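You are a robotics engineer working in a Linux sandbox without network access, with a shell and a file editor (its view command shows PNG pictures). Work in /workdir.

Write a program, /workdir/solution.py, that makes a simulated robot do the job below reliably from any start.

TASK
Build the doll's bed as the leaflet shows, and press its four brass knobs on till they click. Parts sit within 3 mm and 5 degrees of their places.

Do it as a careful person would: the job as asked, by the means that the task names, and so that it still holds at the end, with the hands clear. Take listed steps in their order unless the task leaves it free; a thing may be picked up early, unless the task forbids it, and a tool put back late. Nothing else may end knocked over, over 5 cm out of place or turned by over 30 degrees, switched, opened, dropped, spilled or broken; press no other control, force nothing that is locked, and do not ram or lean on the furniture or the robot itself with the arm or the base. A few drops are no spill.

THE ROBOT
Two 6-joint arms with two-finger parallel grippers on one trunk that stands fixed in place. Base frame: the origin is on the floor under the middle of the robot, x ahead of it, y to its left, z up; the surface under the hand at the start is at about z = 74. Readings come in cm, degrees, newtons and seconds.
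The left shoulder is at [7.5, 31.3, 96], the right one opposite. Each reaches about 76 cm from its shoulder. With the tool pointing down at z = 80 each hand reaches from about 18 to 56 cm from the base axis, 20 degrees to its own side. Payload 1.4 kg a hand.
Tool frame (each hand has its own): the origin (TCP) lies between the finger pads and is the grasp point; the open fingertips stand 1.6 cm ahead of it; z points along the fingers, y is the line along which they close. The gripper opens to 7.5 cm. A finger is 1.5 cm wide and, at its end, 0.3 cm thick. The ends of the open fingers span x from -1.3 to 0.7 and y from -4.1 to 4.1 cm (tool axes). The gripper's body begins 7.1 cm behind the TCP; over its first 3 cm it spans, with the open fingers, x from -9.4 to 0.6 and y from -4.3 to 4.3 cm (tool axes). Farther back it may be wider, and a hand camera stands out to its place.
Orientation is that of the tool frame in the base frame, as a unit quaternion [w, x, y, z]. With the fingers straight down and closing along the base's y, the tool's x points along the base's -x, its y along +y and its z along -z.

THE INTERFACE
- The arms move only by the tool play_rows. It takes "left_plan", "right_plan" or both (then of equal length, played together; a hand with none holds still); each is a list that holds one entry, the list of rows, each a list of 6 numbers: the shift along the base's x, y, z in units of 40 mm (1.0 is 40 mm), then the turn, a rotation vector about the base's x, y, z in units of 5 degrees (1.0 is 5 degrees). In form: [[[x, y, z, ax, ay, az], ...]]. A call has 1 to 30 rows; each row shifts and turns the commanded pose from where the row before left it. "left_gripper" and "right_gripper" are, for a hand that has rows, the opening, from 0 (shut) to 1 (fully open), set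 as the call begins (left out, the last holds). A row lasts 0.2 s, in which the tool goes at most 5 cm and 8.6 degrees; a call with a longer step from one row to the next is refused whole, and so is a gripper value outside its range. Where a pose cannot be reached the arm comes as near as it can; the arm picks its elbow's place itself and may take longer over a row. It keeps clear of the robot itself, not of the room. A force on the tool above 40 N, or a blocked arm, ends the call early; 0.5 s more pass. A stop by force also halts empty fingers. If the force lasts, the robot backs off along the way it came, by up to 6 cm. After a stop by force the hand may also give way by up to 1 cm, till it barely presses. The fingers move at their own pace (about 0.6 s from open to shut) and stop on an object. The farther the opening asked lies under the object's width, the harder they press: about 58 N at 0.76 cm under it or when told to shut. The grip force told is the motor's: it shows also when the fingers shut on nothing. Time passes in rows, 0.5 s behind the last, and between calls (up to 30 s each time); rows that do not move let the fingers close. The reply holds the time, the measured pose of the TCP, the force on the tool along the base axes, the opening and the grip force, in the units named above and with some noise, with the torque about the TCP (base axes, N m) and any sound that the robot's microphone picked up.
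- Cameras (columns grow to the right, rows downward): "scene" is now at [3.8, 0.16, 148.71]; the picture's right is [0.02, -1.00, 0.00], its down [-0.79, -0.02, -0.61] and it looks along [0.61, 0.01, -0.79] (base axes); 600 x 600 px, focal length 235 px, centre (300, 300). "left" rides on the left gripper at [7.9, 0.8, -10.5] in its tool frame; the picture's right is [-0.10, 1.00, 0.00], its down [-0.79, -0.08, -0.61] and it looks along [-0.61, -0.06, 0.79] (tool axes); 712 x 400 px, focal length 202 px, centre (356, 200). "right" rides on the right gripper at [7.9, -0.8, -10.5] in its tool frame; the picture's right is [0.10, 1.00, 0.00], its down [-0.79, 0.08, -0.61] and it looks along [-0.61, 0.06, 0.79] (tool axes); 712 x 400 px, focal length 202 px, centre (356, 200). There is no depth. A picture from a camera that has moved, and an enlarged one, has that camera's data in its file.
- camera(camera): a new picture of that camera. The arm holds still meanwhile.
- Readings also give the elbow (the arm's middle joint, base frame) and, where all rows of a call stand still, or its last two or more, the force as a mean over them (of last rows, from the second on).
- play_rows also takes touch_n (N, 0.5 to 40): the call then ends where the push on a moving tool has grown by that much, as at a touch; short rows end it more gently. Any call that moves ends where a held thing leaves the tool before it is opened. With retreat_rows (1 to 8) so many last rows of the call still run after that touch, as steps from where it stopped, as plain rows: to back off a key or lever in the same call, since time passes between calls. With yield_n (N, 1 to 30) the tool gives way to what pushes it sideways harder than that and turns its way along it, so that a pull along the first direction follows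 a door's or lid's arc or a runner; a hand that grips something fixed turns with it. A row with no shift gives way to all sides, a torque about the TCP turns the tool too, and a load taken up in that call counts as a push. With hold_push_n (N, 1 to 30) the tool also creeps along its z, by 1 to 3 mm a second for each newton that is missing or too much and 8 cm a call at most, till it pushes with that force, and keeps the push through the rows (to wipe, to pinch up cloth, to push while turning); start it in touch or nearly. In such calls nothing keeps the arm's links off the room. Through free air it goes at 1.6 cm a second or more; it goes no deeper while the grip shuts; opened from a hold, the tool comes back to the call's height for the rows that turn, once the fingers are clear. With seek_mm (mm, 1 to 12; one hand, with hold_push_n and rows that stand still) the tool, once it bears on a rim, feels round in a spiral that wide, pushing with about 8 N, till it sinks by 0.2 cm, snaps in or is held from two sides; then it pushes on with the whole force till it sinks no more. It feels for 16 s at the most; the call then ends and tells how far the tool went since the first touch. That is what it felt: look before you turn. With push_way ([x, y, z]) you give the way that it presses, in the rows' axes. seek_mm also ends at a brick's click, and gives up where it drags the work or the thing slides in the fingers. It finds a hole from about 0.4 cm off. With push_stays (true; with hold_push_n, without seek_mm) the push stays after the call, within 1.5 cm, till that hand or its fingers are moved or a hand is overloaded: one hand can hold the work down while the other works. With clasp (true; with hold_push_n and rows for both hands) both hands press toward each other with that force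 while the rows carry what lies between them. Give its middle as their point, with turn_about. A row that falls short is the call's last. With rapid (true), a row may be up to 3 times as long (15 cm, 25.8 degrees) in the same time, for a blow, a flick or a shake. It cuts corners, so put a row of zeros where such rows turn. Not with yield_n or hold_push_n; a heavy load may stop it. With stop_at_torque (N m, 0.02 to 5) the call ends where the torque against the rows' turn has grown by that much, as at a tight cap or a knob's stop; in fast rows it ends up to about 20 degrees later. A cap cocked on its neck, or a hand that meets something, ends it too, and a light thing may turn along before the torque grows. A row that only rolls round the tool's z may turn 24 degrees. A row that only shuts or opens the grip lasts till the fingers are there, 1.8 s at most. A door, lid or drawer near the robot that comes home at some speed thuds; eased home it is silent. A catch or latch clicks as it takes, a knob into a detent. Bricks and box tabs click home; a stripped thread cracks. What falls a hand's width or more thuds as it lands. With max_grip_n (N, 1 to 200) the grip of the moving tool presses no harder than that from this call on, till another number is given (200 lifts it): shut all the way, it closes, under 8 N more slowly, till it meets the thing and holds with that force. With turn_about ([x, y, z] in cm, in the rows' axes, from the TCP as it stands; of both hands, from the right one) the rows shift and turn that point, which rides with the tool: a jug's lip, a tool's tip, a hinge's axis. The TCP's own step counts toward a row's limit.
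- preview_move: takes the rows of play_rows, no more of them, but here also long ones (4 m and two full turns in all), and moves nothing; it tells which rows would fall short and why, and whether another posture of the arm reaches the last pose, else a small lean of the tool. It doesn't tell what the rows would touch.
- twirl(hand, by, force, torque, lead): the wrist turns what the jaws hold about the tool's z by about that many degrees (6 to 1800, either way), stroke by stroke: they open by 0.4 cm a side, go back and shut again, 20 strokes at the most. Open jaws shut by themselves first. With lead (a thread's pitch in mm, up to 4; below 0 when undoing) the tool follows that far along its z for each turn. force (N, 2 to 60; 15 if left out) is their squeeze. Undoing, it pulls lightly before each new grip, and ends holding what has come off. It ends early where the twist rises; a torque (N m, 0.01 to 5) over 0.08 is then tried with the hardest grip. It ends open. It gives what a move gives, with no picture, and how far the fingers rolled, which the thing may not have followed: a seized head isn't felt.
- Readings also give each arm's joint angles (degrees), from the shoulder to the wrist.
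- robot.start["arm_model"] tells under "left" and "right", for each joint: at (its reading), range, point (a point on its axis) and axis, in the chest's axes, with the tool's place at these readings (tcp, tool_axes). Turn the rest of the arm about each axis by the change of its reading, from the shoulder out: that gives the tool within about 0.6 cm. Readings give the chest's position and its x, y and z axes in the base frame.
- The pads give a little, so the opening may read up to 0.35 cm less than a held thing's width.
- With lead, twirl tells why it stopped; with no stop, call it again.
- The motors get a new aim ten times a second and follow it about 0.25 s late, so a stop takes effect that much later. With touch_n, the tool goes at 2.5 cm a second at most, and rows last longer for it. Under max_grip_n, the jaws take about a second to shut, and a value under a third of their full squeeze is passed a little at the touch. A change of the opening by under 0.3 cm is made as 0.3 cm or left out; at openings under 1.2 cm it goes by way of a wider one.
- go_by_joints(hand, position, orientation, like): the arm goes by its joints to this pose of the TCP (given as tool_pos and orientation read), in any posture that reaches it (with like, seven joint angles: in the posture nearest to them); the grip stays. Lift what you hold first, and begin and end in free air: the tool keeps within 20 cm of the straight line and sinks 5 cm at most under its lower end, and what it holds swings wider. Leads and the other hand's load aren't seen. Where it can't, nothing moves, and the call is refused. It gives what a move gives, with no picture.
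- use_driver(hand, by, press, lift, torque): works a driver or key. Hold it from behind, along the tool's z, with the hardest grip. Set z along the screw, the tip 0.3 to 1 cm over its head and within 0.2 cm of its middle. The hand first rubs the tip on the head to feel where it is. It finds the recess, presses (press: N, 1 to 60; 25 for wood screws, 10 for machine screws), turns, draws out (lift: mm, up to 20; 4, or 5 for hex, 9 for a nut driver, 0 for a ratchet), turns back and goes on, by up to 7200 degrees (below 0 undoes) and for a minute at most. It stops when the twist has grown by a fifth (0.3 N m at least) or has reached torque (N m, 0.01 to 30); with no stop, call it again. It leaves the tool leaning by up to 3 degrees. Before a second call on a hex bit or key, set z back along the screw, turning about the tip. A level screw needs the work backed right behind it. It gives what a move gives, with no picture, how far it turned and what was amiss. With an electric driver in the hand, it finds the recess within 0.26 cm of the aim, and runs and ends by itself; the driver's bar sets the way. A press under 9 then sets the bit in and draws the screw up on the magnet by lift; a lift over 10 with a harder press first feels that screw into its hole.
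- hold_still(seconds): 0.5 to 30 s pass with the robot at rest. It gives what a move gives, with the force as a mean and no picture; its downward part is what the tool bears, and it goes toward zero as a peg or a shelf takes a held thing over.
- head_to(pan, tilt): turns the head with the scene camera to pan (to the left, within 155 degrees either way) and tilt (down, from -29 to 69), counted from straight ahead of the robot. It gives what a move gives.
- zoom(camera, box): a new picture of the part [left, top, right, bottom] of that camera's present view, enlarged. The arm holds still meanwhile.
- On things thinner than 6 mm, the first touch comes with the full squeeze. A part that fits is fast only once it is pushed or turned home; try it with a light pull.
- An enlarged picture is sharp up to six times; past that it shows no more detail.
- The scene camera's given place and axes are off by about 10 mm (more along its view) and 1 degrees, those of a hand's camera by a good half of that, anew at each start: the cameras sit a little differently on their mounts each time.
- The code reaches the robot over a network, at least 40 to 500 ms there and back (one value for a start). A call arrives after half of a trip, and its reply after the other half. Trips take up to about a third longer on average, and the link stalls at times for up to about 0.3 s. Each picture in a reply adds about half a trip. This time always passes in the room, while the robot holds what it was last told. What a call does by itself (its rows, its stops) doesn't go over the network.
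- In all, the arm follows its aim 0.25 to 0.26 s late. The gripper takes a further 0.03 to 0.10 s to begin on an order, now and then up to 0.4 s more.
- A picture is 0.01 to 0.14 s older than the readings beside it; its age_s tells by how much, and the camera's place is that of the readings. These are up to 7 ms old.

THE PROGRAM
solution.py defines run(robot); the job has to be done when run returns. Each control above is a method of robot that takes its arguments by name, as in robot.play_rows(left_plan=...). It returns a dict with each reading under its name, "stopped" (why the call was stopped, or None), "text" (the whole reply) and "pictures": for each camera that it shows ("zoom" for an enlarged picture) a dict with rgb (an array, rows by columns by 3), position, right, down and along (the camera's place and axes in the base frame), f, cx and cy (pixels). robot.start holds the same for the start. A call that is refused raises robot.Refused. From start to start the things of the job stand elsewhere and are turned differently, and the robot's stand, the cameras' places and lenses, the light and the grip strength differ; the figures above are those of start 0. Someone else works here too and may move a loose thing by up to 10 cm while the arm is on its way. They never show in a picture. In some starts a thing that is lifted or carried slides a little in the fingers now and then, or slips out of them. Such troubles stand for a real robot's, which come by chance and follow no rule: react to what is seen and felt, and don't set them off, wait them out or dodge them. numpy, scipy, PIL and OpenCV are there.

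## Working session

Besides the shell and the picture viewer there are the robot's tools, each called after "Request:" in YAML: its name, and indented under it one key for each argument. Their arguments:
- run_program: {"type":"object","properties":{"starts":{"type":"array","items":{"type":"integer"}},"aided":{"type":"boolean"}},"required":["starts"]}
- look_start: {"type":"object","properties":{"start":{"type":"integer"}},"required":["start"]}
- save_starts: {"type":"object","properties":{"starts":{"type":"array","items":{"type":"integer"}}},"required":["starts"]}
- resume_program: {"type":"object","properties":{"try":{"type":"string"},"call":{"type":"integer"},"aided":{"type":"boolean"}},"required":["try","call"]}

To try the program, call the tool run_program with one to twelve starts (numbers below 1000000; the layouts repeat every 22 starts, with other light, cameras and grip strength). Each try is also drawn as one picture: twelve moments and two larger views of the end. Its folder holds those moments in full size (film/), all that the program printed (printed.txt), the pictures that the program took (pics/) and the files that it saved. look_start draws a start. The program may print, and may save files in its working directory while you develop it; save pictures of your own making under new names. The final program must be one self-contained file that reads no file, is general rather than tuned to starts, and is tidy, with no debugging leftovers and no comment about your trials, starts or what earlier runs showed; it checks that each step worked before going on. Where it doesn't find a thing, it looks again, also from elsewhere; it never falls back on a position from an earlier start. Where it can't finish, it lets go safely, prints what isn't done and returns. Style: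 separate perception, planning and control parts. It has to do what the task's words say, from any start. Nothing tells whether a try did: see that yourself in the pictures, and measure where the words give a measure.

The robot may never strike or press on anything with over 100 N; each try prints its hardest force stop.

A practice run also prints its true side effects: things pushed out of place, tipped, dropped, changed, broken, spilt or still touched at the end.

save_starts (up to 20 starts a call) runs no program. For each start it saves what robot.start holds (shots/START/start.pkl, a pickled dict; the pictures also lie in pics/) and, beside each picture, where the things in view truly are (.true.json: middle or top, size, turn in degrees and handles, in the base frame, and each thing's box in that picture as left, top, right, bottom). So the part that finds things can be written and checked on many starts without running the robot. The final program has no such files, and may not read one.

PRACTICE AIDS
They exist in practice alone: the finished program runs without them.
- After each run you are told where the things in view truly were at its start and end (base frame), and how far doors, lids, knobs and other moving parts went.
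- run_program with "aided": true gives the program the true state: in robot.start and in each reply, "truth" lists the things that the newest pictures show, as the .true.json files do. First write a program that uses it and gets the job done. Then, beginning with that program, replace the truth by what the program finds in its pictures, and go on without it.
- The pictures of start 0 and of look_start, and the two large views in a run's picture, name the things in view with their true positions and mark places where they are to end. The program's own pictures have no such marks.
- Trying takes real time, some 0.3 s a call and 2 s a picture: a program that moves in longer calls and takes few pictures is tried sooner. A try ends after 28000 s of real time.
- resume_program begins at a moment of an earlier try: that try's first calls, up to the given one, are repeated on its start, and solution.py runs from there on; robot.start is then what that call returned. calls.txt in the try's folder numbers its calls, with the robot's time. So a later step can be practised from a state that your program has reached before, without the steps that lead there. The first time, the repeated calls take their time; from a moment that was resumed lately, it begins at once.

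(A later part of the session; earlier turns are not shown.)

```bash
cd /workdir; cat src/a_geometry.py src/b_models.py src/b_robot.py
```

```text
"""Builds the doll's bed: two ends, two rails, five slats, two heart panels, four knobs.

Lengths are in cm and angles in degrees unless a name says otherwise.
Sections: geometry, models, perception, planning, control, the job.
"""
import collections
import contextlib
import functools
import itertools

import cv2
import numpy as np
from scipy import ndimage, optimize, sparse
from scipy.spatial import ConvexHull
from scipy.spatial.transform import Rotation

cv2.setNumThreads(1)

# ======================================================================================
# Geometry
# ======================================================================================

EX, EY, EZ = np.eye(3)


def unit(v):
    v = np.asarray(v, float)
    return v / np.maximum(np.linalg.norm(v, axis=-1, keepdims=True), 1e-12)


def norm(v):
    return float(np.linalg.norm(v))


def cross(a, b):
    return a[..., [1, 2, 0]] * b[..., [2, 0, 1]] - a[..., [2, 0, 1]] * b[..., [1, 2, 0]]


def rot(axis, degrees):
    """Rotation matrix about a unit axis."""
    x, y, z = axis
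    c, s = np.cos(np.radians(degrees)), np.sin(np.radians(degrees))
    k = 1 - c
    return np.array([[c + x * x * k, x * y * k - z * s, x * z * k + y * s],
                     [y * x * k + z * s, c + y * y * k, y * z * k - x * s],
                     [z * x * k - y * s, z * y * k + x * s, c + z * z * k]])


def rot_vec(radians):
    return rot(unit(radians), np.degrees(norm(radians)))


def swing(a, b):
    """The least rotation that takes one unit vector to another."""
    axis = cross(a, b)
    return rot(unit(axis), np.degrees(np.arctan2(norm(axis), a @ b)))


def turn_of(matrix):
    """Rotation vector (radians) of a rotation matrix."""
    return Rotation.from_matrix(matrix).as_rotvec()


def first(pair):
    return pair[0]


def wrap(degrees, period=360.0):
    return (degrees + period / 2) % period - period / 2


class Pose:
    """A rigid transform; `a @ b` chains two, calling one maps points."""

    def __init__(self, p=(0, 0, 0), R=None):
        self.p = np.array(p, float)
        self.R = np.eye(3) if R is None else np.array(R, float)

    def __matmul__(self, other):
        return Pose(self.p + self.R @ other.p, self.R @ other.R)

    def __call__(self, points):
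        return np.asarray(points, float) @ self.R.T + self.p

    @property
    def inv(self):
        return Pose(-self.R.T @ self.p, self.R.T)

    @property
    def yaw(self):
        return float(np.degrees(np.arctan2(self.R[1, 0], self.R[0, 0])))

    @property
    def tilt(self):
        return float(np.degrees(np.arccos(np.clip(self.R[2, 2], -1, 1))))

    def shifted(self, shift):
        return Pose(self.p + shift, self.R)

    def turned(self, R, about):
        return Pose(about + R @ (self.p - about), R @ self.R)

    def twist_to(self, other):
        """Shift and turn (radians) that lead to another pose."""
        return np.r_[other.p - self.p, turn_of(other.R @ self.R.T)]

    def gap_to(self, other):
        """Distance and angle to another pose."""
        twist = self.twist_to(other)
        return norm(twist[:3]), float(np.degrees(norm(twist[3:])))

    def toward(self, other, share):
        R = rot_vec(share * turn_of(other.R @ self.R.T)) @ self.R
        return Pose(self.p + share * (other.p - self.p), R)


def flat_pose(x, y, z, yaw):
    return Pose((x, y, z), rot(EZ, yaw))


def box(x0, x1, y0, y1, z0, z1):
    return np.array(list(itertools.product((x0, x1), (y0, y1), (z0, z1))), float)


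def prism(outline, axis, low, high):
    """Corners of a convex outline drawn out along one axis."""
    outline = np.array(outline, float)
    return np.vstack([np.insert(outline, axis, level, axis=1) for level in (low, high)])


def lathe(profile, sides=24):
    """Corners of a convex (radius, height) profile turned about z."""
    angle = np.arange(sides) * 2 * np.pi / sides
    return np.array([(r * np.cos(a), r * np.sin(a), z) for r, z in profile for a in angle])


def mirrored(pieces, axis=0):
    sign = np.where(np.arange(3) == axis, -1, 1)
    return list(pieces) + [piece * sign for piece in pieces]


class Solid:
    """A union of convex pieces, with points along those edges that a camera can see.

    `lines` are edges drawn on its faces, `bulk` a few boxes that enclose it, and `veil` is
    the margin within which it counts as hiding what lies behind it.
    """

    def __init__(self, pieces, lines=(), bulk=None, spacing=0.08, sharp=30.0, veil=0.0):
        self.pieces, self.veil = pieces, veil
        self.corners = np.vstack(pieces)
        self.low, self.high = self.corners.min(0), self.corners.max(0)
        self.centre = (self.low + self.high) / 2
        self.radius = norm(self.high - self.low) / 2
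        self.bulk = np.array([(b.min(0), b.max(0)) for b in bulk or [self.corners]])
        self.balls = np.vstack([self._fill(low, high) for low, high in self.bulk])
        hulls = [ConvexHull(piece) for piece in pieces]
        planes = [np.unique(hull.equations.round(6) + 0.0, axis=0) for hull in hulls]
        self.planes = np.vstack(planes)
        self.first_plane = np.cumsum([0] + [len(p) for p in planes[:-1]])
        rows = [row for hull in hulls for row in self._hull_edges(hull, spacing)]
        edges = self._creases(np.vstack(rows))
        drawn = [self._sample(np.array(a), np.array(b), np.array(n), np.array(n), spacing)
                 for a, b, n in lines]
        edges = np.vstack([edges] + drawn)
        self.points, self.tangents, self.normals_a, self.normals_b = np.split(edges, 4, axis=1)
        bend = np.sum(self.normals_a * self.normals_b, 1)
        self.sharp = (bend < np.cos(np.radians(sharp))) | (bend > 0.99999)
        foot = self.points - np.sum(self.points * self.tangents, 1)[:, None] * self.tangents
        lines = np.c_[foot + 0.0013, np.abs(self.tangents)].round(2)
        self.lines = np.unique(lines, axis=0, return_inverse=True)[1].ravel()

    @staticmethod
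    def _fill(low, high):
        """Balls (x, y, z, radius) that roughly fill a box."""
        radius = max((high - low).min() / 2, 0.6, (high - low).max() / 30)
        counts = np.maximum(np.round((high - low) / (2 * radius)), 1).astype(int)
        steps = [low[a] + (np.arange(counts[a]) + 0.5) / counts[a] * (high - low)[a] for a in range(3)]
        return np.array([(*point, radius) for point in itertools.product(*steps)])

    @staticmethod
    def _sample(a, b, normal_a, normal_b, spacing):
        count = max(1, int(round(norm(b - a) / spacing)))
        points = a + (np.arange(count)[:, None] + 0.5) / count * (b - a)
        return np.c_[points, np.tile(np.r_[unit(b - a), normal_a, normal_b], (count, 1))]

    def _hull_edges(self, hull, spacing):
        normals = hull.equations[:, :3]
        for i, neighbours in enumerate(hull.neighbors):
            for k, j in enumerate(neighbours):
                if j > i and normals[i] @ normals[j] < 0.9995:
                    a, b = hull.points[np.delete(hull.simplices[i], k)]
                    yield self._sample(a, b, normals[i], normals[j], spacing)

    def _creases(self, edges):
        """Drops the seams between pieces; inner corners count as lines on a face."""
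        points, tangents, first, second = np.split(edges, 4, axis=1)
        angle = (np.arange(24) + 0.37) * np.pi / 12
        ring = (np.cos(angle)[:, None, None] * first
                + np.sin(angle)[:, None, None] * cross(tangents, first))
        inside = np.array([self.depth(points + 0.02 * way) > 0 for way in ring])
        own = (np.sum(ring * first, 2) < 0) & (np.sum(ring * second, 2) < 0)
        filled = inside.sum(0)
        alone = filled == own.sum(0)
        keep = alone | ((np.abs(filled - 12) > 1) & (filled < 22))
        outward = unit(np.sum(ring * ~inside[..., None], 0))
        edges = np.c_[points, tangents, np.where(alone[:, None], first, outward),
                      np.where(alone[:, None], second, outward)]
        return edges[keep]

    def box(self, margin=0.0):
        return box(*np.c_[self.low - margin, self.high + margin].ravel())

    def depth(self, points):
        """How deep points lie in the solid; below zero outside."""
        height = points @ self.planes[:, :3].T + self.planes[:, 3]
        return -np.maximum.reduceat(height, self.first_plane, axis=1).min(1)

    def hides(self, points, eye, grow=-0.015):
        """Whether the solid, grown by a margin, lies between the eye and each point."""
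        rays = eye - points
        offset = self.centre - points
        share = np.clip(np.sum(offset * rays, 1) / np.sum(rays * rays, 1), 0, 1)
        near = np.linalg.norm(offset - share[:, None] * rays, axis=1) < self.radius + abs(grow)
        hidden = np.zeros(len(points), bool)
        if near.any():
            height = points[near] @ self.planes[:, :3].T + self.planes[:, 3] - grow
            slope = rays[near] @ self.planes[:, :3].T
            slope = np.where(np.abs(slope) < 1e-9, 1e-9, slope)
            meets = -height / slope
            enter = np.maximum.reduceat(np.where(slope < 0, meets, 0), self.first_plane, axis=1)
            leave = np.minimum.reduceat(np.where(slope > 0, meets, 1), self.first_plane, axis=1)
            hidden[near] = (np.maximum(enter, 0) < np.minimum(leave, 1)).any(1)
        return hidden


class Frame:
    """A pose that may ride on another frame; a frame with a solid is a body."""

    def __init__(self, local, parent=None, solid=None):
        self.local, self.parent, self.solid = local, parent, solid

    @property
    def pose(self):
        return self.local if self.parent is None else self.parent.pose @ self.local

    def place(self, pose, parent=None):
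        self.parent = parent
        self.local = pose if parent is None else parent.pose.inv @ pose

    def rides_on(self, frame):
        return self is frame or (self.parent is not None and self.parent.rides_on(frame))


def box_gaps(points, bodies):
    """Distance from each point to the nearest of the boxes that enclose these bodies."""
    flat = np.reshape(points, (-1, 3)).astype(np.float32)
    gaps = np.full(len(flat), 50.0, np.float32)
    for body in bodies:
        pose = body.pose
        local = (flat - pose.p.astype(np.float32)) @ pose.R.astype(np.float32)
        for low, high in body.solid.bulk.astype(np.float32):
            outside = np.maximum(np.maximum(low - local, local - high), 0)
            np.minimum(gaps, np.einsum("na,na->n", outside, outside) ** 0.5, out=gaps)
    return gaps.reshape(np.shape(points)[:-1])


# ======================================================================================
# Models of the parts (x along a part, z up, origin under its middle) and of the bed
# ======================================================================================

BOARD_HALF, BOARD_THICK, BOARD_RIM = np.array([18.0, 44.0]), 0.9, 0.4
END_SPACING, RAIL_X, RAIL_Z = 27.0, 5.8, 4.43
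BAR_BOTTOM, NOTCH_FLOOR, BAR_TOP, PANEL_Z = 3.38, 5.85, 7.35, 7.45
SLAT_PITCH, SLAT_Z, TOOTH, SLOT_FLOOR = 4.8, 6.28, 2.66, 2.4
PEG_X, PEG_HEIGHT, KNOB_MIDDLE = 8.55, 0.7, 1.7
KNOB_BULK = np.array([0, 0, -0.3])
HOLDER_FLOOR, HOLDER_SLOT_Y, ARCH_HALF = 0.6, 2.5, 6.7
POST_TOP = {"tall": 16.56, "short": 12.56}
PANELS = {"tall panel": (8.9, 11.1, 3.95), "short panel": (4.9, 6.08, 1.45)}  # shoulder, top, heart's tip


def ring(radius, z, normal, sides=16):
    points = lathe([(radius, z)], sides)
    return [(points[k - 1], points[k], normal) for k in range(sides)]


def end_solid(top):
    notch_in, notch_out = RAIL_X - 0.68, RAIL_X + 0.68
    half = [box(8.0, 9.6, -1.1, 1.1, 1.0, top),
            box(7.4, 8.0, 0.37, 1.1, 1.0, top),
            box(7.4, 8.0, -1.1, -0.37, 1.0, top),
            box(7.4, 8.0, -0.37, 0.37, 1.0, PANEL_Z),
            prism([(-2.6, 0), (2.6, 0), (2.6, 0.45), (1.1, 1), (-1.1, 1), (-2.6, 0.45)], 0, 7.4, 9.6),
            prism([(notch_out, NOTCH_FLOOR), (7.4, NOTCH_FLOOR), (7.4, BAR_TOP), (notch_out + 0.15, BAR_TOP),
                   (notch_out, BAR_TOP - 0.15)], 1, -0.6, 0.6),
            lathe([(0.3, top), (0.3, top + 0.55), (0.19, top + PEG_HEIGHT)], 16) + (PEG_X, 0, 0)]
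    side = [(notch_in, NOTCH_FLOOR), (notch_in, BAR_TOP - 0.15), (notch_in - 0.15, BAR_TOP)]
    bar = [box(-7.4, 7.4, -0.6, 0.6, BAR_BOTTOM, NOTCH_FLOOR),
           prism(side + [(-x, z) for x, z in side], 1, -0.6, 0.6)]
    bulk = mirrored([box(7.4, 9.6, -1.1, 1.1, 0, top), half[4], half[6]])
    return Solid(mirrored(half) + bar, bulk=bulk + [box(-7.4, 7.4, -0.6, 0.6, BAR_BOTTOM, BAR_TOP)])


def rail_solid():
    def tooth(x0, x1, bevel):
        return prism([(x0, 2.4), (x1, 2.4), (x1, 2.85), (x1 - bevel, 3), (x0 + 0.15, 3), (x0, 2.85)],
                     1, -0.6, 0.6)

    half = [box(14.18, 15.2, -0.6, 0.6, 0, 1.5), tooth(1.07, SLAT_PITCH - 1.07, 0.15),
            tooth(SLAT_PITCH + 1.07, 2 * SLAT_PITCH - 1.07, 0.15), tooth(2 * SLAT_PITCH + 1.07, 15.2, 0)]
    return Solid(mirrored(half) + [box(-12.82, 12.82, -0.6, 0.6, 0, 1.5),
                                   box(-15.2, 15.2, -0.6, 0.6, 1.5, 2.4)])


def slat_solid():
    boss = [(-4.92, 0), (4.92, 0), (5.12, 0.3), (5.12, 0.6), (-5.12, 0.6), (-5.12, 0.3)]
    return Solid([box(-7, 7, -1, 1, 0.6, 1.5), prism(boss, 1, -1, 1)])


def panel_solid(shoulder, top, heart_tip):
    arch = [(ARCH_HALF * np.cos(a), shoulder + (top - shoulder) * np.sin(a))
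            for a in np.linspace(0, np.pi, 17)]
    plate = [(-7.7, 0), (7.7, 0), (7.9, 0.25), (7.9, shoulder), (-7.9, shoulder), (-7.9, 0.25)]
    lobe = [(0, 0)] + [(0.72 + 0.85 * np.cos(a), 2.13 + 0.85 * np.sin(a))
                       for a in np.radians(np.linspace(-41, 148, 9))]
    heart = [((sx * a[0], 0.302 * sy, heart_tip + a[1]), (sx * b[0], 0.302 * sy, heart_tip + b[1]),
              (0, sy, 0)) for a, b in zip(lobe, lobe[1:]) for sx in (-1, 1) for sy in (-1, 1)]
    pieces = [prism(plate, 1, -0.3, 0.3), prism(arch, 1, -0.3, 0.3)]
    steps = [box(-x, x, -0.3, 0.3, low, high) for (x, low), (_, high) in zip(arch[:8:2], arch[2::2])]
    return Solid(pieces, heart, bulk=pieces[:1] + steps)


def knob_solid():
    """The knob has its origin in the middle of the ball and its hole toward -z."""
    base = [(0.95, 0), (0.95, 0.4), (0.7, 0.7)]
    ball = [(0.7, 0.7), (1.1, 1.3), (1.1, 2.1), (0.8, 2.6), (0.02, 2.8)]
    return Solid([lathe(profile, 32) - (0, 0, KNOB_MIDDLE) for profile in (base, ball)],
                 ring(0.33, -KNOB_MIDDLE, -EZ) + ring(0.803, 2.603 - KNOB_MIDDLE, EZ, 32), sharp=60)


def board_solid():
    """The board has its origin in the middle of the felt."""
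    (x, y), (a, b) = BOARD_HALF, BOARD_HALF - BOARD_RIM
    felt = [(-a, -b, 0), (a, -b, 0), (a, b, 0), (-a, b, 0)]
    return Solid([box(-x, x, -y, y, -BOARD_THICK, 0)],
                 [(felt[k - 1], felt[k], (0, 0, 1)) for k in range(4)], spacing=0.25)


def holder_solid():
    return Solid(mirrored([box(-5, 5, 2.9, 4.5, 0.6, 2.8)], 1)
                 + [box(-5, 5, -2.1, 2.1, 0.6, 2.8), box(-5, 5, -4.5, 4.5, 0, 0.6)])


SOLIDS = {"tall end": end_solid(POST_TOP["tall"]), "short end": end_solid(POST_TOP["short"]),
          "rail": rail_solid(), "slat": slat_solid(), "knob": knob_solid(),
          **{kind: panel_solid(*heights) for kind, heights in PANELS.items()},
          "holder": holder_solid(), "board": board_solid(),
          "felt": Solid([prism(box(-1, 1, -1, 1, 0, 0)[::2, :2] * (BOARD_HALF - BOARD_RIM), 2, -0.05, 0)],
                        spacing=0.25)}

BARS = ("slat", "rail")
COUNTS = {"tall end": 1, "short end": 1, "tall panel": 1, "short panel": 1, "slat": 5, "rail": 2, "knob": 4}

# The ways in which a part can lie, as turns about its own x axis, the usual one first.
ROLLS = {"end": (0, 90), "panel": (0, 90), "slat": (0, 90, -90, 180), "rail": (0, 90, -90),
         "knob": (90, 0, 162), "holder": (0,)}


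def family(kind):
    return kind.split()[-1]


def nearest_roll(kind, pose):
    return max(ROLLS[family(kind)], key=lambda roll: pose.R[2] @ rot(EX, roll)[2])


def resting(kind, R, x, y, floor):
    """The pose in which a part with these axes rests on a floor, its middle over (x, y)."""
    solid = SOLIDS[kind]
    middle = R @ solid.centre
    return Pose((x - middle[0], y - middle[1], floor - (solid.corners @ R[2]).min()), R)


# ======================================================================================
# Models of the robot (the gripper in its tool frame)
# ======================================================================================

FULL_OPENING, TIP_Z = 7.5, 1.6

# Cuts through a finger: z, front x, back x, and inner and outer y from its gripping face.
FINGER_CUTS = np.array([(TIP_Z, 0.6, -0.5, 0, 0.26), (0, 0.66, -1.96, 0, 0.5),
                        (-1, 0.66, -2.84, 0.07, 0.71), (-3, 0.72, -4.64, 0.2, 1.43),
                        (-4.2, 0.75, -6.8, 0.26, 1.9), (-5, 0.78, -9.6, 0.3, 2.2)])


def finger_solid(side):
    cuts = [box(back, front, side * inner, side * outer, z, z)
            for z, front, back, inner, outer in FINGER_CUTS]
    pieces = [np.vstack(pair) for pair in zip(cuts, cuts[1:])]
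    return Solid(pieces, bulk=pieces, sharp=100, veil=0.12)


def screen(*boxes):
    pieces = [box(*limits) for limits in boxes]
    return Solid(pieces, bulk=pieces, spacing=50, veil=0.2)


FINGER_SOLIDS = {side: finger_solid(side) for side in (1, -1)}
FINGER_FEET = {side: screen((-9.8, 0.8, -2 * side, 2.2 * side, -6.8, -5)) for side in (1, -1)}
PALM = screen((-10, 0.6, -4.9, 4.9, -9.3, -5.6), (-7.5, -1.3, -3.1, 3.1, -20, -9))
CAMERA_MOUNT = screen((-2, 8, -2, 2, -12.6, -11), (6.5, 12, -3.3, 3.3, -15, -9.5))
LINK_SCREENS = {1: screen((-6.5, 6.5, -6.5, 6.5, 0, 32)),
                2: screen((-10.5, -1.5, -4.5, 4.5, -3, 28)),
                3: screen((-4, 4, -4, 4, -3, 4), (-11.5, -3.5, -3.4, 3.4, 3, 11))}


def beads(start, end, radius, count):
    return np.c_[np.linspace(start, end, count), np.full(count, radius)]


def finger_balls():
    """Balls (x, y, z, radius) that fill the finger on the side of +y."""
    balls = []
    for z in (TIP_Z - 0.14, 1.0, 0.4, -0.4, -1.4, -2.6, -3.8, -5.0):
        _, front, back, _, outer = (np.interp(-z, -FINGER_CUTS[:, 0], c) for c in FINGER_CUTS.T)
        r = outer / 2
        count = int(np.ceil((front - back) / (0.7 + 1.2 * r))) + 1
        balls.append(beads((front - r, r, z), (back + r, r, z), r, count))
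    return np.vstack(balls + [beads((-0.4, 1.1, -6.2), (-8.8, 1.1, -6.2), 1.4, 4)])


FINGER_BALLS = finger_balls()
PALM_BALLS = np.vstack([beads((-1.2, y, -7.6), (-8.2, y, -7.6), 2.3, 4) for y in (-3, 0, 3)]
                       + [beads((-4.4, 0, -11), (-4.4, 0, -17), 3.8, 3),
                          beads((0.5, 0, -11.8), (5.5, 0, -11.8), 1.6, 3),
                          beads((9.3, -0.8, -12.3), (9.3, 0.8, -12.3), 3.0, 2)])
LINK_BALLS = {1: beads((0, 0, 16), (0, 0, 26.4), 7.0, 2), 2: beads((-6, 0, 4), (-6, 0, 24.5), 5.5, 5),
              3: beads((-5, 0, 7.4), (-8.5, 0, 7.4), 4.3, 2)}
TRUNK_BOXES = np.array([[(-15, -42, 0), (17.5, 42, 92)], [(-6, -4, 90), (5.5, 4, 160)]], float)


def gripper_balls(opening):
    finger = FINGER_BALLS + (0, opening / 2, 0, 0)
    return np.vstack([finger, finger * (1, -1, 1, 1), PALM_BALLS])


def spin(axis, degrees):
    """Rotation matrices about axis 0, 1 or 2 for an array of angles."""
    c, s = np.cos(np.radians(degrees)), np.sin(np.radians(degrees))
    a, b = (axis + 1) % 3, (axis + 2) % 3
    R = np.zeros(np.shape(degrees) + (3, 3))
    R[..., axis, axis], R[..., a, a], R[..., b, b], R[..., a, b], R[..., b, a] = 1, c, c, -s, s
    return R


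class Linkage:
    """Kinematics of one arm. Joint angles count from the upright pose, alike for both arms."""

    AXES = (2, 1, 1, 1, 0, 2)
    LINKS = np.array([(2, 0, 0), (0, 0, 26.4), (-6, 0, 24.5), (0, 0, 7.4), (0, 0, 0), (4.4, 0, 16.63)])
    LISTED = [0, 1, 3, 4, 5, 6]
    UPRIGHT = np.array([0, 0, 0, 0, 90, 0])
    STRAIGHTEST_ELBOW = 22.0

    def __init__(self, model, chest):
        self.base = np.r_[model["point"][0][:2], model["point"][1][2]] + np.round(chest, 1)
        mirror = np.sign(model["axis"][0][2])
        self.signs = np.array([mirror, 1, 1, 1, mirror, mirror])
        ends = (np.array(model["range"])[self.LISTED].T - self.UPRIGHT) * self.signs
        self.low, self.high = ends.min(0), ends.max(0)
        self.low[2] = self.STRAIGHTEST_ELBOW

    def from_reading(self, angles):
        return (np.array(angles)[self.LISTED] - self.UPRIGHT) * self.signs

    def chain(self, q):
        """Places of the six joints and the TCP, and the axes of the six links."""
        q = np.asarray(q, float)
        places, axes, R = [np.broadcast_to(self.base, q.shape[:-1] + (3,))], [], np.eye(3)
        for j in range(6):
            R = R @ spin(self.AXES[j], q[..., j])
            axes.append(R)
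            places.append(places[-1] + R @ self.LINKS[j])
        return places, axes

    def pose(self, q):
        places, axes = self.chain(q)
        return Pose(places[-1], axes[-1])

    def jacobian(self, q):
        """Shift (cm) and turn (radians) of the tool for a degree of each joint."""
        places, axes = self.chain(q)
        ways = np.array([R[:, k] for R, k in zip(axes, self.AXES)])
        return np.radians(np.c_[cross(ways, places[-1] - np.array(places[:-1])), ways].T)

    def levers(self, q):
        """How much the hand's weight bears on the four middle joints, about 1 for a usual load."""
        places, axes = self.chain(q)
        weight = (places[4] + places[6]) / 2
        return np.stack([cross(weight - places[j], -EZ + 0 * weight)[..., None, :]
                         @ axes[j][..., self.AXES[j], None] / reach
                         for j, reach in ((1, 30), (2, 30), (3, 15), (4, 15))], -1)[..., 0, 0, :]

    def solve(self, p, R, nearest=False):
        """Joint angles, elbow up, for one tool pose or many; where it is too far, NaN or the `nearest`."""
        wrist = p - R @ self.LINKS[5] - self.base
        heading = np.degrees(np.arctan2(wrist[..., 1], wrist[..., 0]))
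        R = spin(2, -heading) @ R
        side = -np.arcsin(np.clip(R[..., 1, 2], -1, 1))
        roll = np.arctan2(R[..., 1, 0], R[..., 1, 1])
        pitch = (np.arctan2(R[..., 0, 2], R[..., 2, 2]) + 1) % (2 * np.pi) - 1
        out = np.hypot(wrist[..., 0], wrist[..., 1]) - self.LINKS[0, 0] - self.LINKS[3, 2] * np.sin(pitch)
        up = wrist[..., 2] - self.LINKS[3, 2] * np.cos(pitch)
        upper, fore = norm(self.LINKS[1]), norm(self.LINKS[2])
        cosine = (out ** 2 + up ** 2 - upper ** 2 - fore ** 2) / (2 * upper * fore)
        bend = np.arccos(np.clip(cosine, -1, 0.978) if nearest else np.where(np.abs(cosine) <= 1, cosine, np.nan))
        shoulder = np.arctan2(out, up) - np.arctan2(fore * np.sin(bend), upper + fore * np.cos(bend))
        elbow = bend - np.arctan2(self.LINKS[2, 0], self.LINKS[2, 2])
        rest = np.degrees([shoulder, elbow, pitch - shoulder - elbow, side, roll])
        return np.stack([heading, *rest], -1)

    def room(self, q):
        """Degrees left to the nearest joint limit."""
        return np.nan_to_num(np.minimum(q - self.low, self.high - q), nan=-99).min(-1)


class Calibration:
    """Tracks how far an arm truly stands from its readings, as a Kalman filter.

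    The state holds six joint offsets, the sag of four joints under the arm's weight, a shift of
    the base, six joint errors that hold only near the pose of the last look, a tilt of the base,
    and a shift and a tilt of the tool on the wrist.
    """

    SPREAD = np.r_[np.full(6, 2.0), np.full(4, 0.7), 1.4, 1.4, 0.4, 0.2, 0.15, 0.15, 0.3, 0.3, 0.3,
                   0.3, 1.0, 0.1, 0.1, 0.3, 0.5, 0.5]
    DRIFT = 0.012
    NEAR = 70.0
    LOCAL = slice(13, 19)

    def __init__(self, linkage):
        self.linkage = linkage
        self.x = np.zeros(len(self.SPREAD))
        self.P = np.diag(self.SPREAD ** 2)
        self.looked_at = np.zeros(6)

    def _kept(self, q):
        return np.exp(-np.linalg.norm(q - self.looked_at, axis=-1) / self.NEAR)

    def error(self, q):
        """True joint angles less the read ones."""
        error = self.x[:6] + self._kept(q)[..., None] * self.x[self.LOCAL]
        error[..., 1:5] += self.x[6:10] * self.linkage.levers(q)
        return error

    def _mountings(self):
        """How the arm stands in the room, and how the tool sits on the arm."""
        base, tool = (rot_vec(np.radians([*tilt, 0])) for tilt in (self.x[19:21], self.x[24:26]))
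        return Pose().turned(base, self.linkage.base).shifted(self.x[10:13]), Pose(self.x[21:24], tool)

    def chain(self, q):
        places, axes = self.linkage.chain(q + self.error(q))
        base, tool = self._mountings()
        places[-1], axes[-1] = places[-1] + axes[-1] @ tool.p, axes[-1] @ tool.R
        return [base(place) for place in places], [base.R @ R for R in axes]

    def pose(self, q):
        places, axes = self.chain(q)
        return Pose(places[-1], axes[-1])

    def solve(self, p, R, nearest=False):
        """The readings at which the tool truly has this pose."""
        base, tool = (mounting.inv for mounting in self._mountings())
        true = self.linkage.solve(base(p + R @ tool.p), base.R @ R @ tool.R, nearest)
        return true - self.error(true - self.error(true))

    def _predict(self, q):
        kept, scale = self._kept(q), np.ones(len(self.x))
        scale[self.LOCAL] = kept
        fresh = np.full(len(self.x), self.DRIFT ** 2 * (1 - kept))
        fresh[self.LOCAL] = self.SPREAD[self.LOCAL] ** 2 * (1 - kept ** 2 + 0.03)
        J, tool, level = self.linkage.jacobian(q + self.error(q)), self.pose(q), np.eye(2, 3)
        base_tilt = np.radians(np.c_[cross(level, tool.p - self.linkage.base), level].T)
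        on_wrist = np.kron(np.diag([1, np.radians(1)]), tool.R)[:, :5]
        H = np.c_[J, J[:, 1:5] * self.linkage.levers(q), np.eye(6, 3), J, base_tilt, on_wrist]
        return self.x * scale, self.P * np.outer(scale, scale) + np.diag(fresh), H

    def doubt(self, q):
        """Uncertainty of the tool's pose, as a basis for `Fit`."""
        _, P, H = self._predict(q)
        return np.linalg.cholesky(H @ P @ H.T + 1e-12 * np.eye(6))

    def learn(self, q, pose, covariance):
        """Takes in a tool pose that was fitted within `doubt`, and the covariance that is left of it."""
        expected = self.pose(q)
        x, P, H = self._predict(q)
        before = H @ P @ H.T
        gain = np.linalg.solve(before, H @ P).T
        self.x, self.looked_at = x, q.copy()
        for _ in range(2):
            self.x = self.x + gain @ expected.twist_to(pose)
            expected = self.pose(q)
        self.P = P - gain @ (before - covariance) @ gain.T
```

```bash
cd /workdir; cat src/c_fit.py
```

```text
# ======================================================================================
# Perception: fitting models to the edges in pictures
# ======================================================================================

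class View:
    """A picture with the frame of its camera (x right, y down, z along)."""

    BINS = 8
    BLOOM = 0.7  # pixels by which the bright side of an edge grows, for its slope in the log picture

    def __init__(self, picture, camera):
        self.rgb = np.ascontiguousarray(picture["rgb"])
        self.camera = camera
        self.f = float(picture["f"])
        self.centre = np.array([picture["cx"], picture["cy"]], float) - 0.5
        self.size = np.array(self.rgb.shape[1::-1])
        self.log = np.log(self.rgb.astype(np.float32) + 24)
        self.smooth = cv2.GaussianBlur(self.log, (0, 0), 0.9)
        self._edge_maps, self._blurred = {}, {}

    def project(self, points):
        """Pixels and depths of points."""
        local = self.camera.pose.inv(points)
        depth = local[..., 2]
        return self.centre + self.f * local[..., :2] / np.maximum(depth, 0.1)[..., None], depth

    def shows(self, points, border=2):
        pixels, depth = self.project(points)
        return (depth > 1) & np.all((pixels > border) & (pixels < self.size - 1 - border), -1)

    def rays(self, pixels):
        flat = (np.asarray(pixels, float) - self.centre) / self.f
        return np.concatenate([flat, np.ones_like(flat[..., :1])], -1) @ self.camera.pose.R.T

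    def on_level(self, pixels, z):
        rays, eye = self.rays(pixels), self.camera.pose.p
        return eye + rays * ((z - eye[2]) / rays[..., 2:])

    def blurred(self, sigma):
        if sigma not in self._blurred:
            self._blurred[sigma] = cv2.GaussianBlur(self.log, (0, 0), sigma)
        return self._blurred[sigma]

    def outside(self, bodies):
        """The bodies, less the camera's own housing."""
        return [b for b in bodies if not (b.solid is CAMERA_MOUNT and b.parent is self.camera.parent)]

    def cover(self, bodies):
        """Mask of the pixels that these bodies take up."""
        mask = np.zeros(self.rgb.shape[:2], np.uint8)
        for body in self.outside(bodies):
            for low, high in body.solid.bulk:
                corners = body.pose(box(*np.c_[low, high].ravel()))
                depth = self.project(corners)[1] - 1
                a, b = np.nonzero((depth[:, None] > 0) & (depth <= 0))
                cuts = corners[a] + (corners[b] - corners[a]) * (depth[a] / (depth[a] - depth[b]))[:, None]
                if depth.max() > 0:
                    pixels = self.project(np.vstack([corners[depth > 0], cuts]))[0]
                    cv2.fillConvexPoly(mask, cv2.convexHull(pixels.astype(np.int32)), 1)
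        return mask

    def edge_map(self, shrink):
        """Edge strength for each direction of the normal, in a shrunken picture."""
        if shrink not in self._edge_maps:
            small = cv2.resize(self.smooth, None, fx=1 / shrink, fy=1 / shrink,
                               interpolation=cv2.INTER_AREA)
            gx, gy = (cv2.Sobel(small, cv2.CV_32F, a, 1 - a, scale=1 / 8) for a in (1, 0))
            total = np.ones((1, 3), np.float32)
            xx, yy, xy = (cv2.transform(a * b, total) for a, b in ((gx, gx), (gy, gy), (gx, gy)))
            power = np.sqrt(xx + yy) + 1e-6
            strength = power / (power + 0.09)
            c, s = (xx - yy) / power ** 2, 2 * xy / power ** 2
            maps = []
            for angle in np.arange(self.BINS) * 2 * np.pi / self.BINS:
                match = np.maximum(c * np.float32(np.cos(angle)) + s * np.float32(np.sin(angle)), 0)
                maps.append(np.pad(cv2.GaussianBlur(strength * match ** 2, (0, 0), 0.8), 1))
            self._edge_maps[shrink] = np.array(maps)
        return self._edge_maps[shrink]

    def edges_across(self, pixels, normals, reach, grain, keep=4):
        """Offsets and strengths of the clearest edges along each normal, blind to detail finer than `grain`."""
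        step = max(1.0, reach / 14, grain)
        along = np.arange(-np.ceil(reach / step) - 2, np.ceil(reach / step) + 3) * step
        tangents = normals[:, ::-1] * (1, -1)
        image = self.smooth if step < 1.5 else self.blurred(round(step) * 0.6)
        profile = 0
        for side in (-2.0, 0.0, 2.0):
            grid = (pixels + side * tangents)[:, None] + along[:, None] * normals[:, None]
            profile = profile + cv2.remap(image, grid.astype(np.float32), None, cv2.INTER_LINEAR,
                                          borderMode=cv2.BORDER_REPLICATE) / 3
        rise = (profile[:, 2:] - profile[:, :-2]) / 2
        slope = np.linalg.norm(rise, axis=2)
        before, here, after = slope[:, :-2], slope[:, 1:-1], slope[:, 2:]
        peaks = np.where((here >= before) & (here > after), here, 0)
        fine = 0.5 * (before - after) / np.minimum(before - 2 * here + after, -1e-9)
        best = np.argsort(-peaks, axis=1)[:, :keep]
        bloom = self.BLOOM * rise[:, 1:-1].mean(2)
        offsets = np.take_along_axis(along[2:-2] + step * (np.clip(fine, -1, 1) + bloom), best, 1)
        peaks = np.take_along_axis(peaks, best, 1) ** 2
        return offsets, peaks / (peaks + 0.05 ** 2)


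class Outline:
    """Points on the edges of one body that one view shows."""

    def __init__(self, view, body, others, spacing):
        self.view, self.body = view, body
        solid, pose, eye = body.solid, body.pose, view.camera.pose.p
        sight = pose.inv(eye) - solid.points
        face_a, face_b = (np.sum(sight * n, 1) > 0 for n in (solid.normals_a, solid.normals_b))
        index = np.flatnonzero((face_a ^ face_b) | (solid.sharp & face_a))
        index = index[view.shows(pose(solid.points[index]), 3)]
        self.points, self.tangents, self.lines = (a[index] for a in (solid.points, solid.tangents, solid.lines))
        pixels, normals, length = self.image()
        direction = np.round(np.arctan2(normals[:, 1], normals[:, 0]) / np.pi * 6) % 6
        cell = np.floor(pixels / spacing)
        key = ((cell[:, 0] * 1000 + cell[:, 1]) * 6 + direction) * 64 + self.lines % 64
        index = np.unique(key, return_index=True)[1]
        index = index[length[index] > 0.2]
        for other in others:
            if len(index):
                into = other.pose.inv
                grow = -0.015 if other is body else other.solid.veil
                index = index[~other.solid.hides((into @ pose)(self.points[index]), into(eye), grow)]
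        self.points, self.tangents, self.lines = (a[index] for a in (self.points, self.tangents, self.lines))

    def image(self):
        """Pixels, unit normals in the picture, and foreshortening of the edge points."""
        pose = self.body.pose
        pixels, depth = self.view.project(pose(self.points))
        way = self.view.project(pose(self.points + 0.01 * self.tangents))[0] - pixels
        length = np.linalg.norm(way, axis=1) * depth / (0.01 * self.view.f)
        return pixels, unit(way)[:, ::-1] * (1, -1), length

    def motion(self, free):
        """Pixel motion of each point for a unit step of each unknown."""
        points, camera = self.body.pose(self.points), self.view.camera.pose
        local = camera.inv(points)
        columns = []
        for frame, basis in free.items():
            sign = self.body.rides_on(frame) - self.view.camera.rides_on(frame)
            axes = np.eye(3) if frame.parent is None else frame.parent.pose.R
            shift, turn = (axes @ basis[:3]).T, (axes @ basis[3:]).T
            columns.append(sign * (shift + cross(turn[None], (points - frame.pose.p)[:, None])))
        move = np.concatenate(columns, 1) @ camera.R
        flat = local[:, None, :2] / local[:, None, 2:]
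        return (move[..., :2] - flat * move[..., 2:]) * (self.view.f / local[:, 2, None, None])


def freedom(shift, turn):
    """Independent uncertainties of a pose: cm along, and degrees about, its parent's axes."""
    basis = np.diag(np.r_[np.broadcast_to(shift, 3), np.radians(np.broadcast_to(turn, 3))])
    return basis[:, basis.any(0)]


def pivoted(basis, lever):
    """These uncertainties with their turns about a point from which the origin lies `lever` away."""
    return np.vstack([basis[:3] + cross(basis[3:].T, lever).T, basis[3:]])


def on_table(shift, turn):
    return freedom((shift, shift, 0), (0, 0, turn))


class Fit:
    """Moves frames, each within its uncertainty, till the bodies' edges meet the pictures'."""

    POINT_ERROR, LINE_ERROR = 0.6, 0.3  # pixels
    MODEL_ERROR, MISMATCH, GRAIN = 0.02, 0.035, 0.035  # cm

    def __init__(self, views, bodies, free, screens=(), spacing=9):
        self.views, self.bodies, self.free, self.spacing = views, list(bodies), free, spacing
        self.screens = self.bodies + [s for s in screens if s not in self.bodies]
        self.start = {frame: frame.local for frame in free}
        ends = np.cumsum([basis.shape[1] for basis in free.values()])
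        self.slots = {f: slice(e - b.shape[1], e) for (f, b), e in zip(free.items(), ends)}
        self.x = np.zeros(ends[-1])
        self.covariance = np.eye(ends[-1])
        self.support = {}

    def set(self, x):
        self.x = x
        for frame, basis in self.free.items():
            twist, start = basis @ x[self.slots[frame]], self.start[frame]
            frame.local = Pose(start.p + twist[:3], rot_vec(twist[3:]) @ start.R)

    def search_for(self, frame, bodies, views=None):
        """Coarse search for one of the frames alone, by some of the bodies."""
        frame.local = self.start[frame]
        alone = Fit(views or self.views, bodies, {frame: self.free[frame]}, self.screens, self.spacing)
        alone.search(tries=300 * len(alone.x))
        self.x[self.slots[frame]] = alone.x

    def try_tilts(self, plate, known):
        """Refines a plate from a pose known earlier and from many tilts; seen edge-on, its edges look alike."""
        found, plate.local = self.x[self.slots[plate]], self.start[plate]
        alone = Fit(self.views, [plate], {plate: self.free[plate]}, self.screens, self.spacing)
        known = np.linalg.solve(self.free[plate], plate.local.twist_to(known))
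        tilts = sorted(itertools.product(np.arange(-2, 3) * 0.8, repeat=2), key=norm)[:21]
        starts = [known] + [known * (1, 0, 1, 0, 1, 0) + (0, 0, 0, a, 0, b) for a, b in tilts] + [found]
        self.x[self.slots[plate]] = alone.refine_best(starts, (7, 4, 3), caution=0.008).x
        self.set(self.x)
        self.refine((4, 3))

    def undo(self):
        self.set(np.zeros_like(self.x))

    def outlines(self, spacing):
        centres = np.array([s.pose(s.solid.centre) for s in self.screens])
        radii = np.array([s.solid.radius + s.solid.veil for s in self.screens])
        found = []
        for view in self.views:
            rays = centres - view.camera.pose.p
            away = np.linalg.norm(rays, axis=1)
            spread = np.where(away > radii, np.arcsin(np.minimum(radii / away, 1)), np.pi)
            frame = unit(view.rays([(0, 0), view.size / 2, view.size]))
            field = np.arccos(frame @ frame[1] - 1e-9).max()
            for i, body in enumerate(self.bodies):
                if np.arccos(unit(rays[i]) @ frame[1] * 0.999999) < field + spread[i]:
                    apart = np.arccos(unit(rays) @ unit(rays[i]) * 0.999999)
                    before = (apart < spread + spread[i]) & (away - radii < away[i] + radii[i])
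                    others = view.outside(self.screens[k] for k in np.flatnonzero(before))
                    found.append(Outline(view, body, others, spacing))
        return [outline for outline in found if len(outline.points) > 2]

    def search(self, tries=2500, most=260):
        """Coarse search for the best overlay within the uncertainties; returns its score."""
        random = np.random.default_rng(0)
        outlines = self.outlines(self.spacing)
        if not outlines:
            return 0.0
        sets = []
        for outline in outlines:
            pixels, normals, _ = outline.image()
            pick = random.permutation(len(pixels))[:max(25, most // len(outlines))]
            angle = np.arctan2(normals[pick, 1], normals[pick, 0])
            bins = np.round(angle / np.pi * View.BINS).astype(int) % View.BINS
            sets.append((outline.view, pixels[pick], bins, outline.motion(self.free)[pick]))
        count = sum(len(pixels) for _, pixels, _, _ in sets)
        spread = sum(np.einsum("nka,nla->kl", m, m) for *_, m in sets) / count
        power, axes = np.linalg.eigh(spread)
        reach = np.sqrt(np.maximum(power, 1e-9))
        blur = max(1.5, reach.max() / 3.5)
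        steps = (random.normal(size=(tries, len(reach))) * 1.2 * reach / np.hypot(reach, blur)) @ axes.T
        while True:
            score = -0.004 * np.sum((self.x + steps) ** 2, 1)
            for view, pixels, bins, motion in sets:
                own = np.sqrt(np.mean(np.sum(motion ** 2, (1, 2))) / reach.dot(reach))
                shrink = int(2 ** np.clip(np.round(np.log2(blur * own / 1.3 + 1e-9)), 0, 4))
                maps = view.edge_map(shrink)
                spots = [np.clip((pixels[:, a] + steps @ motion[..., a].T + 0.5) / shrink + 1,
                                 0, maps.shape[2 - a] - 1).astype(np.int32) for a in (0, 1)]
                score = score + maps[bins, spots[1], spots[0]].sum(1) / count
            order = np.argsort(-score)
            if blur <= 1.5:
                self.set(self.x + steps[order[0]])
                return float(score[order[0]])
            wander = np.minimum(1.0 * blur / reach, 0.8)
            blur = max(1.5, blur / 1.6)
            parents = steps[order[(random.random(tries // 2) ** 2 * tries / 25).astype(int)]]
            steps = np.vstack([steps[order[:20]],
                               parents + (random.normal(size=parents.shape) * wander) @ axes.T])

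    def _blur(self, scale):
        """By how many pixels an edge may miss its model and still count."""
        return np.hypot(0.6, self.MISMATCH * scale)

    def _measure(self, outlines, reach):
        """For all edge points: their motion, the edges near them, their lines, and pixels to the cm."""
        parts, lines = [], 0
        for outline in outlines:
            pixels, normals, _ = outline.image()
            scale = outline.view.f / outline.view.project(outline.body.pose(outline.points))[1]
            own = np.unique(outline.lines, return_inverse=True)[1]
            blur = self._blur(np.median(scale))
            edges = outline.view.edges_across(pixels, normals, max(reach, 2.5 * blur), self.GRAIN * np.median(scale))
            parts.append((np.einsum("nka,na->nk", outline.motion(self.free), normals), *edges, own + lines, scale))
            lines += own.max() + 1
        return [np.concatenate(part) for part in zip(*parts)]

    def _solve(self, rows, offsets, like, lines, scale):
        """The least-squares step and its normal matrix; the points of a line share one error."""
        share = like.sum(1) + 1e-9
        rows = np.c_[rows, np.sum(like * offsets, 1) / share]
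        weight = share / np.hypot(self.POINT_ERROR, self.MODEL_ERROR * scale) ** 2
        common = np.hypot(self.LINE_ERROR, self.MODEL_ERROR * scale)
        by_line = sparse.csr_matrix((weight * common, (lines, np.arange(len(lines)))))
        sums = by_line @ rows
        normal = rows.T @ (rows * weight[:, None]) - sums.T @ (sums / (1 + by_line @ common)[:, None])
        pull, normal = normal[:-1, -1] - self.x, normal[:-1, :-1] + np.eye(len(self.x))
        return np.linalg.solve(normal, pull), normal

    def refine(self, reaches=(8, 4)):
        """Least squares on the nearest edges; `support` then tells how well each body fits."""
        self.support = {}
        for reach in reaches:
            outlines = self.outlines(self.spacing)
            if not outlines:
                return self
            rows, offsets, strength, lines, scale = self._measure(outlines, reach)
            step, blur = np.zeros_like(self.x), self._blur(scale)[:, None]
            for width in np.geomspace(reach / 2, reach / 8, 6):
                miss = offsets - (rows @ step)[:, None]
                like = strength * np.exp(-0.5 * miss ** 2 / (width ** 2 + blur ** 2))
                like /= like.sum(1, keepdims=True) + 0.25
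                step, normal = self._solve(rows, offsets, like, lines, scale)
            self.set(self.x + step)
        self.covariance = np.linalg.inv(normal)
        hits = np.split(like.sum(1) / 0.8, np.cumsum([len(o.points) for o in outlines])[:-1])
        for outline, hit in zip(outlines, hits):
            self.support.setdefault(outline.body, []).extend(hit)
        return self

    def refine_best(self, starts, reaches, caution=0.0):
        """Refines from each of several starts and keeps the best result.

        The earlier one wins a near tie; with `caution`, also the one that strays least from what was expected.
        """
        results = []
        for k, x in enumerate(starts):
            self.set(x)
            self.refine(reaches)
            merit = self.quality() - 0.001 * k - caution * self.x @ self.x
            results.append((merit, self.x, self.covariance, self.support))
        _, x, self.covariance, self.support = max(results, key=first)
        self.set(x)
        return self

    def spread(self, frame):
        """Covariance of a frame's fitted shift and turn."""
        return self.free[frame] @ self.covariance[self.slots[frame], self.slots[frame]] @ self.free[frame].T

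    def quality(self, body=None):
        """Share of a body's edge points (or of all) that lie on an edge in the pictures."""
        hits = [h for b, own in self.support.items() if body in (None, b) for h in own]
        return float(np.sum(hits) / (len(hits) + 4))

    def seen(self, body):
        return len(self.support.get(body, ()))
```

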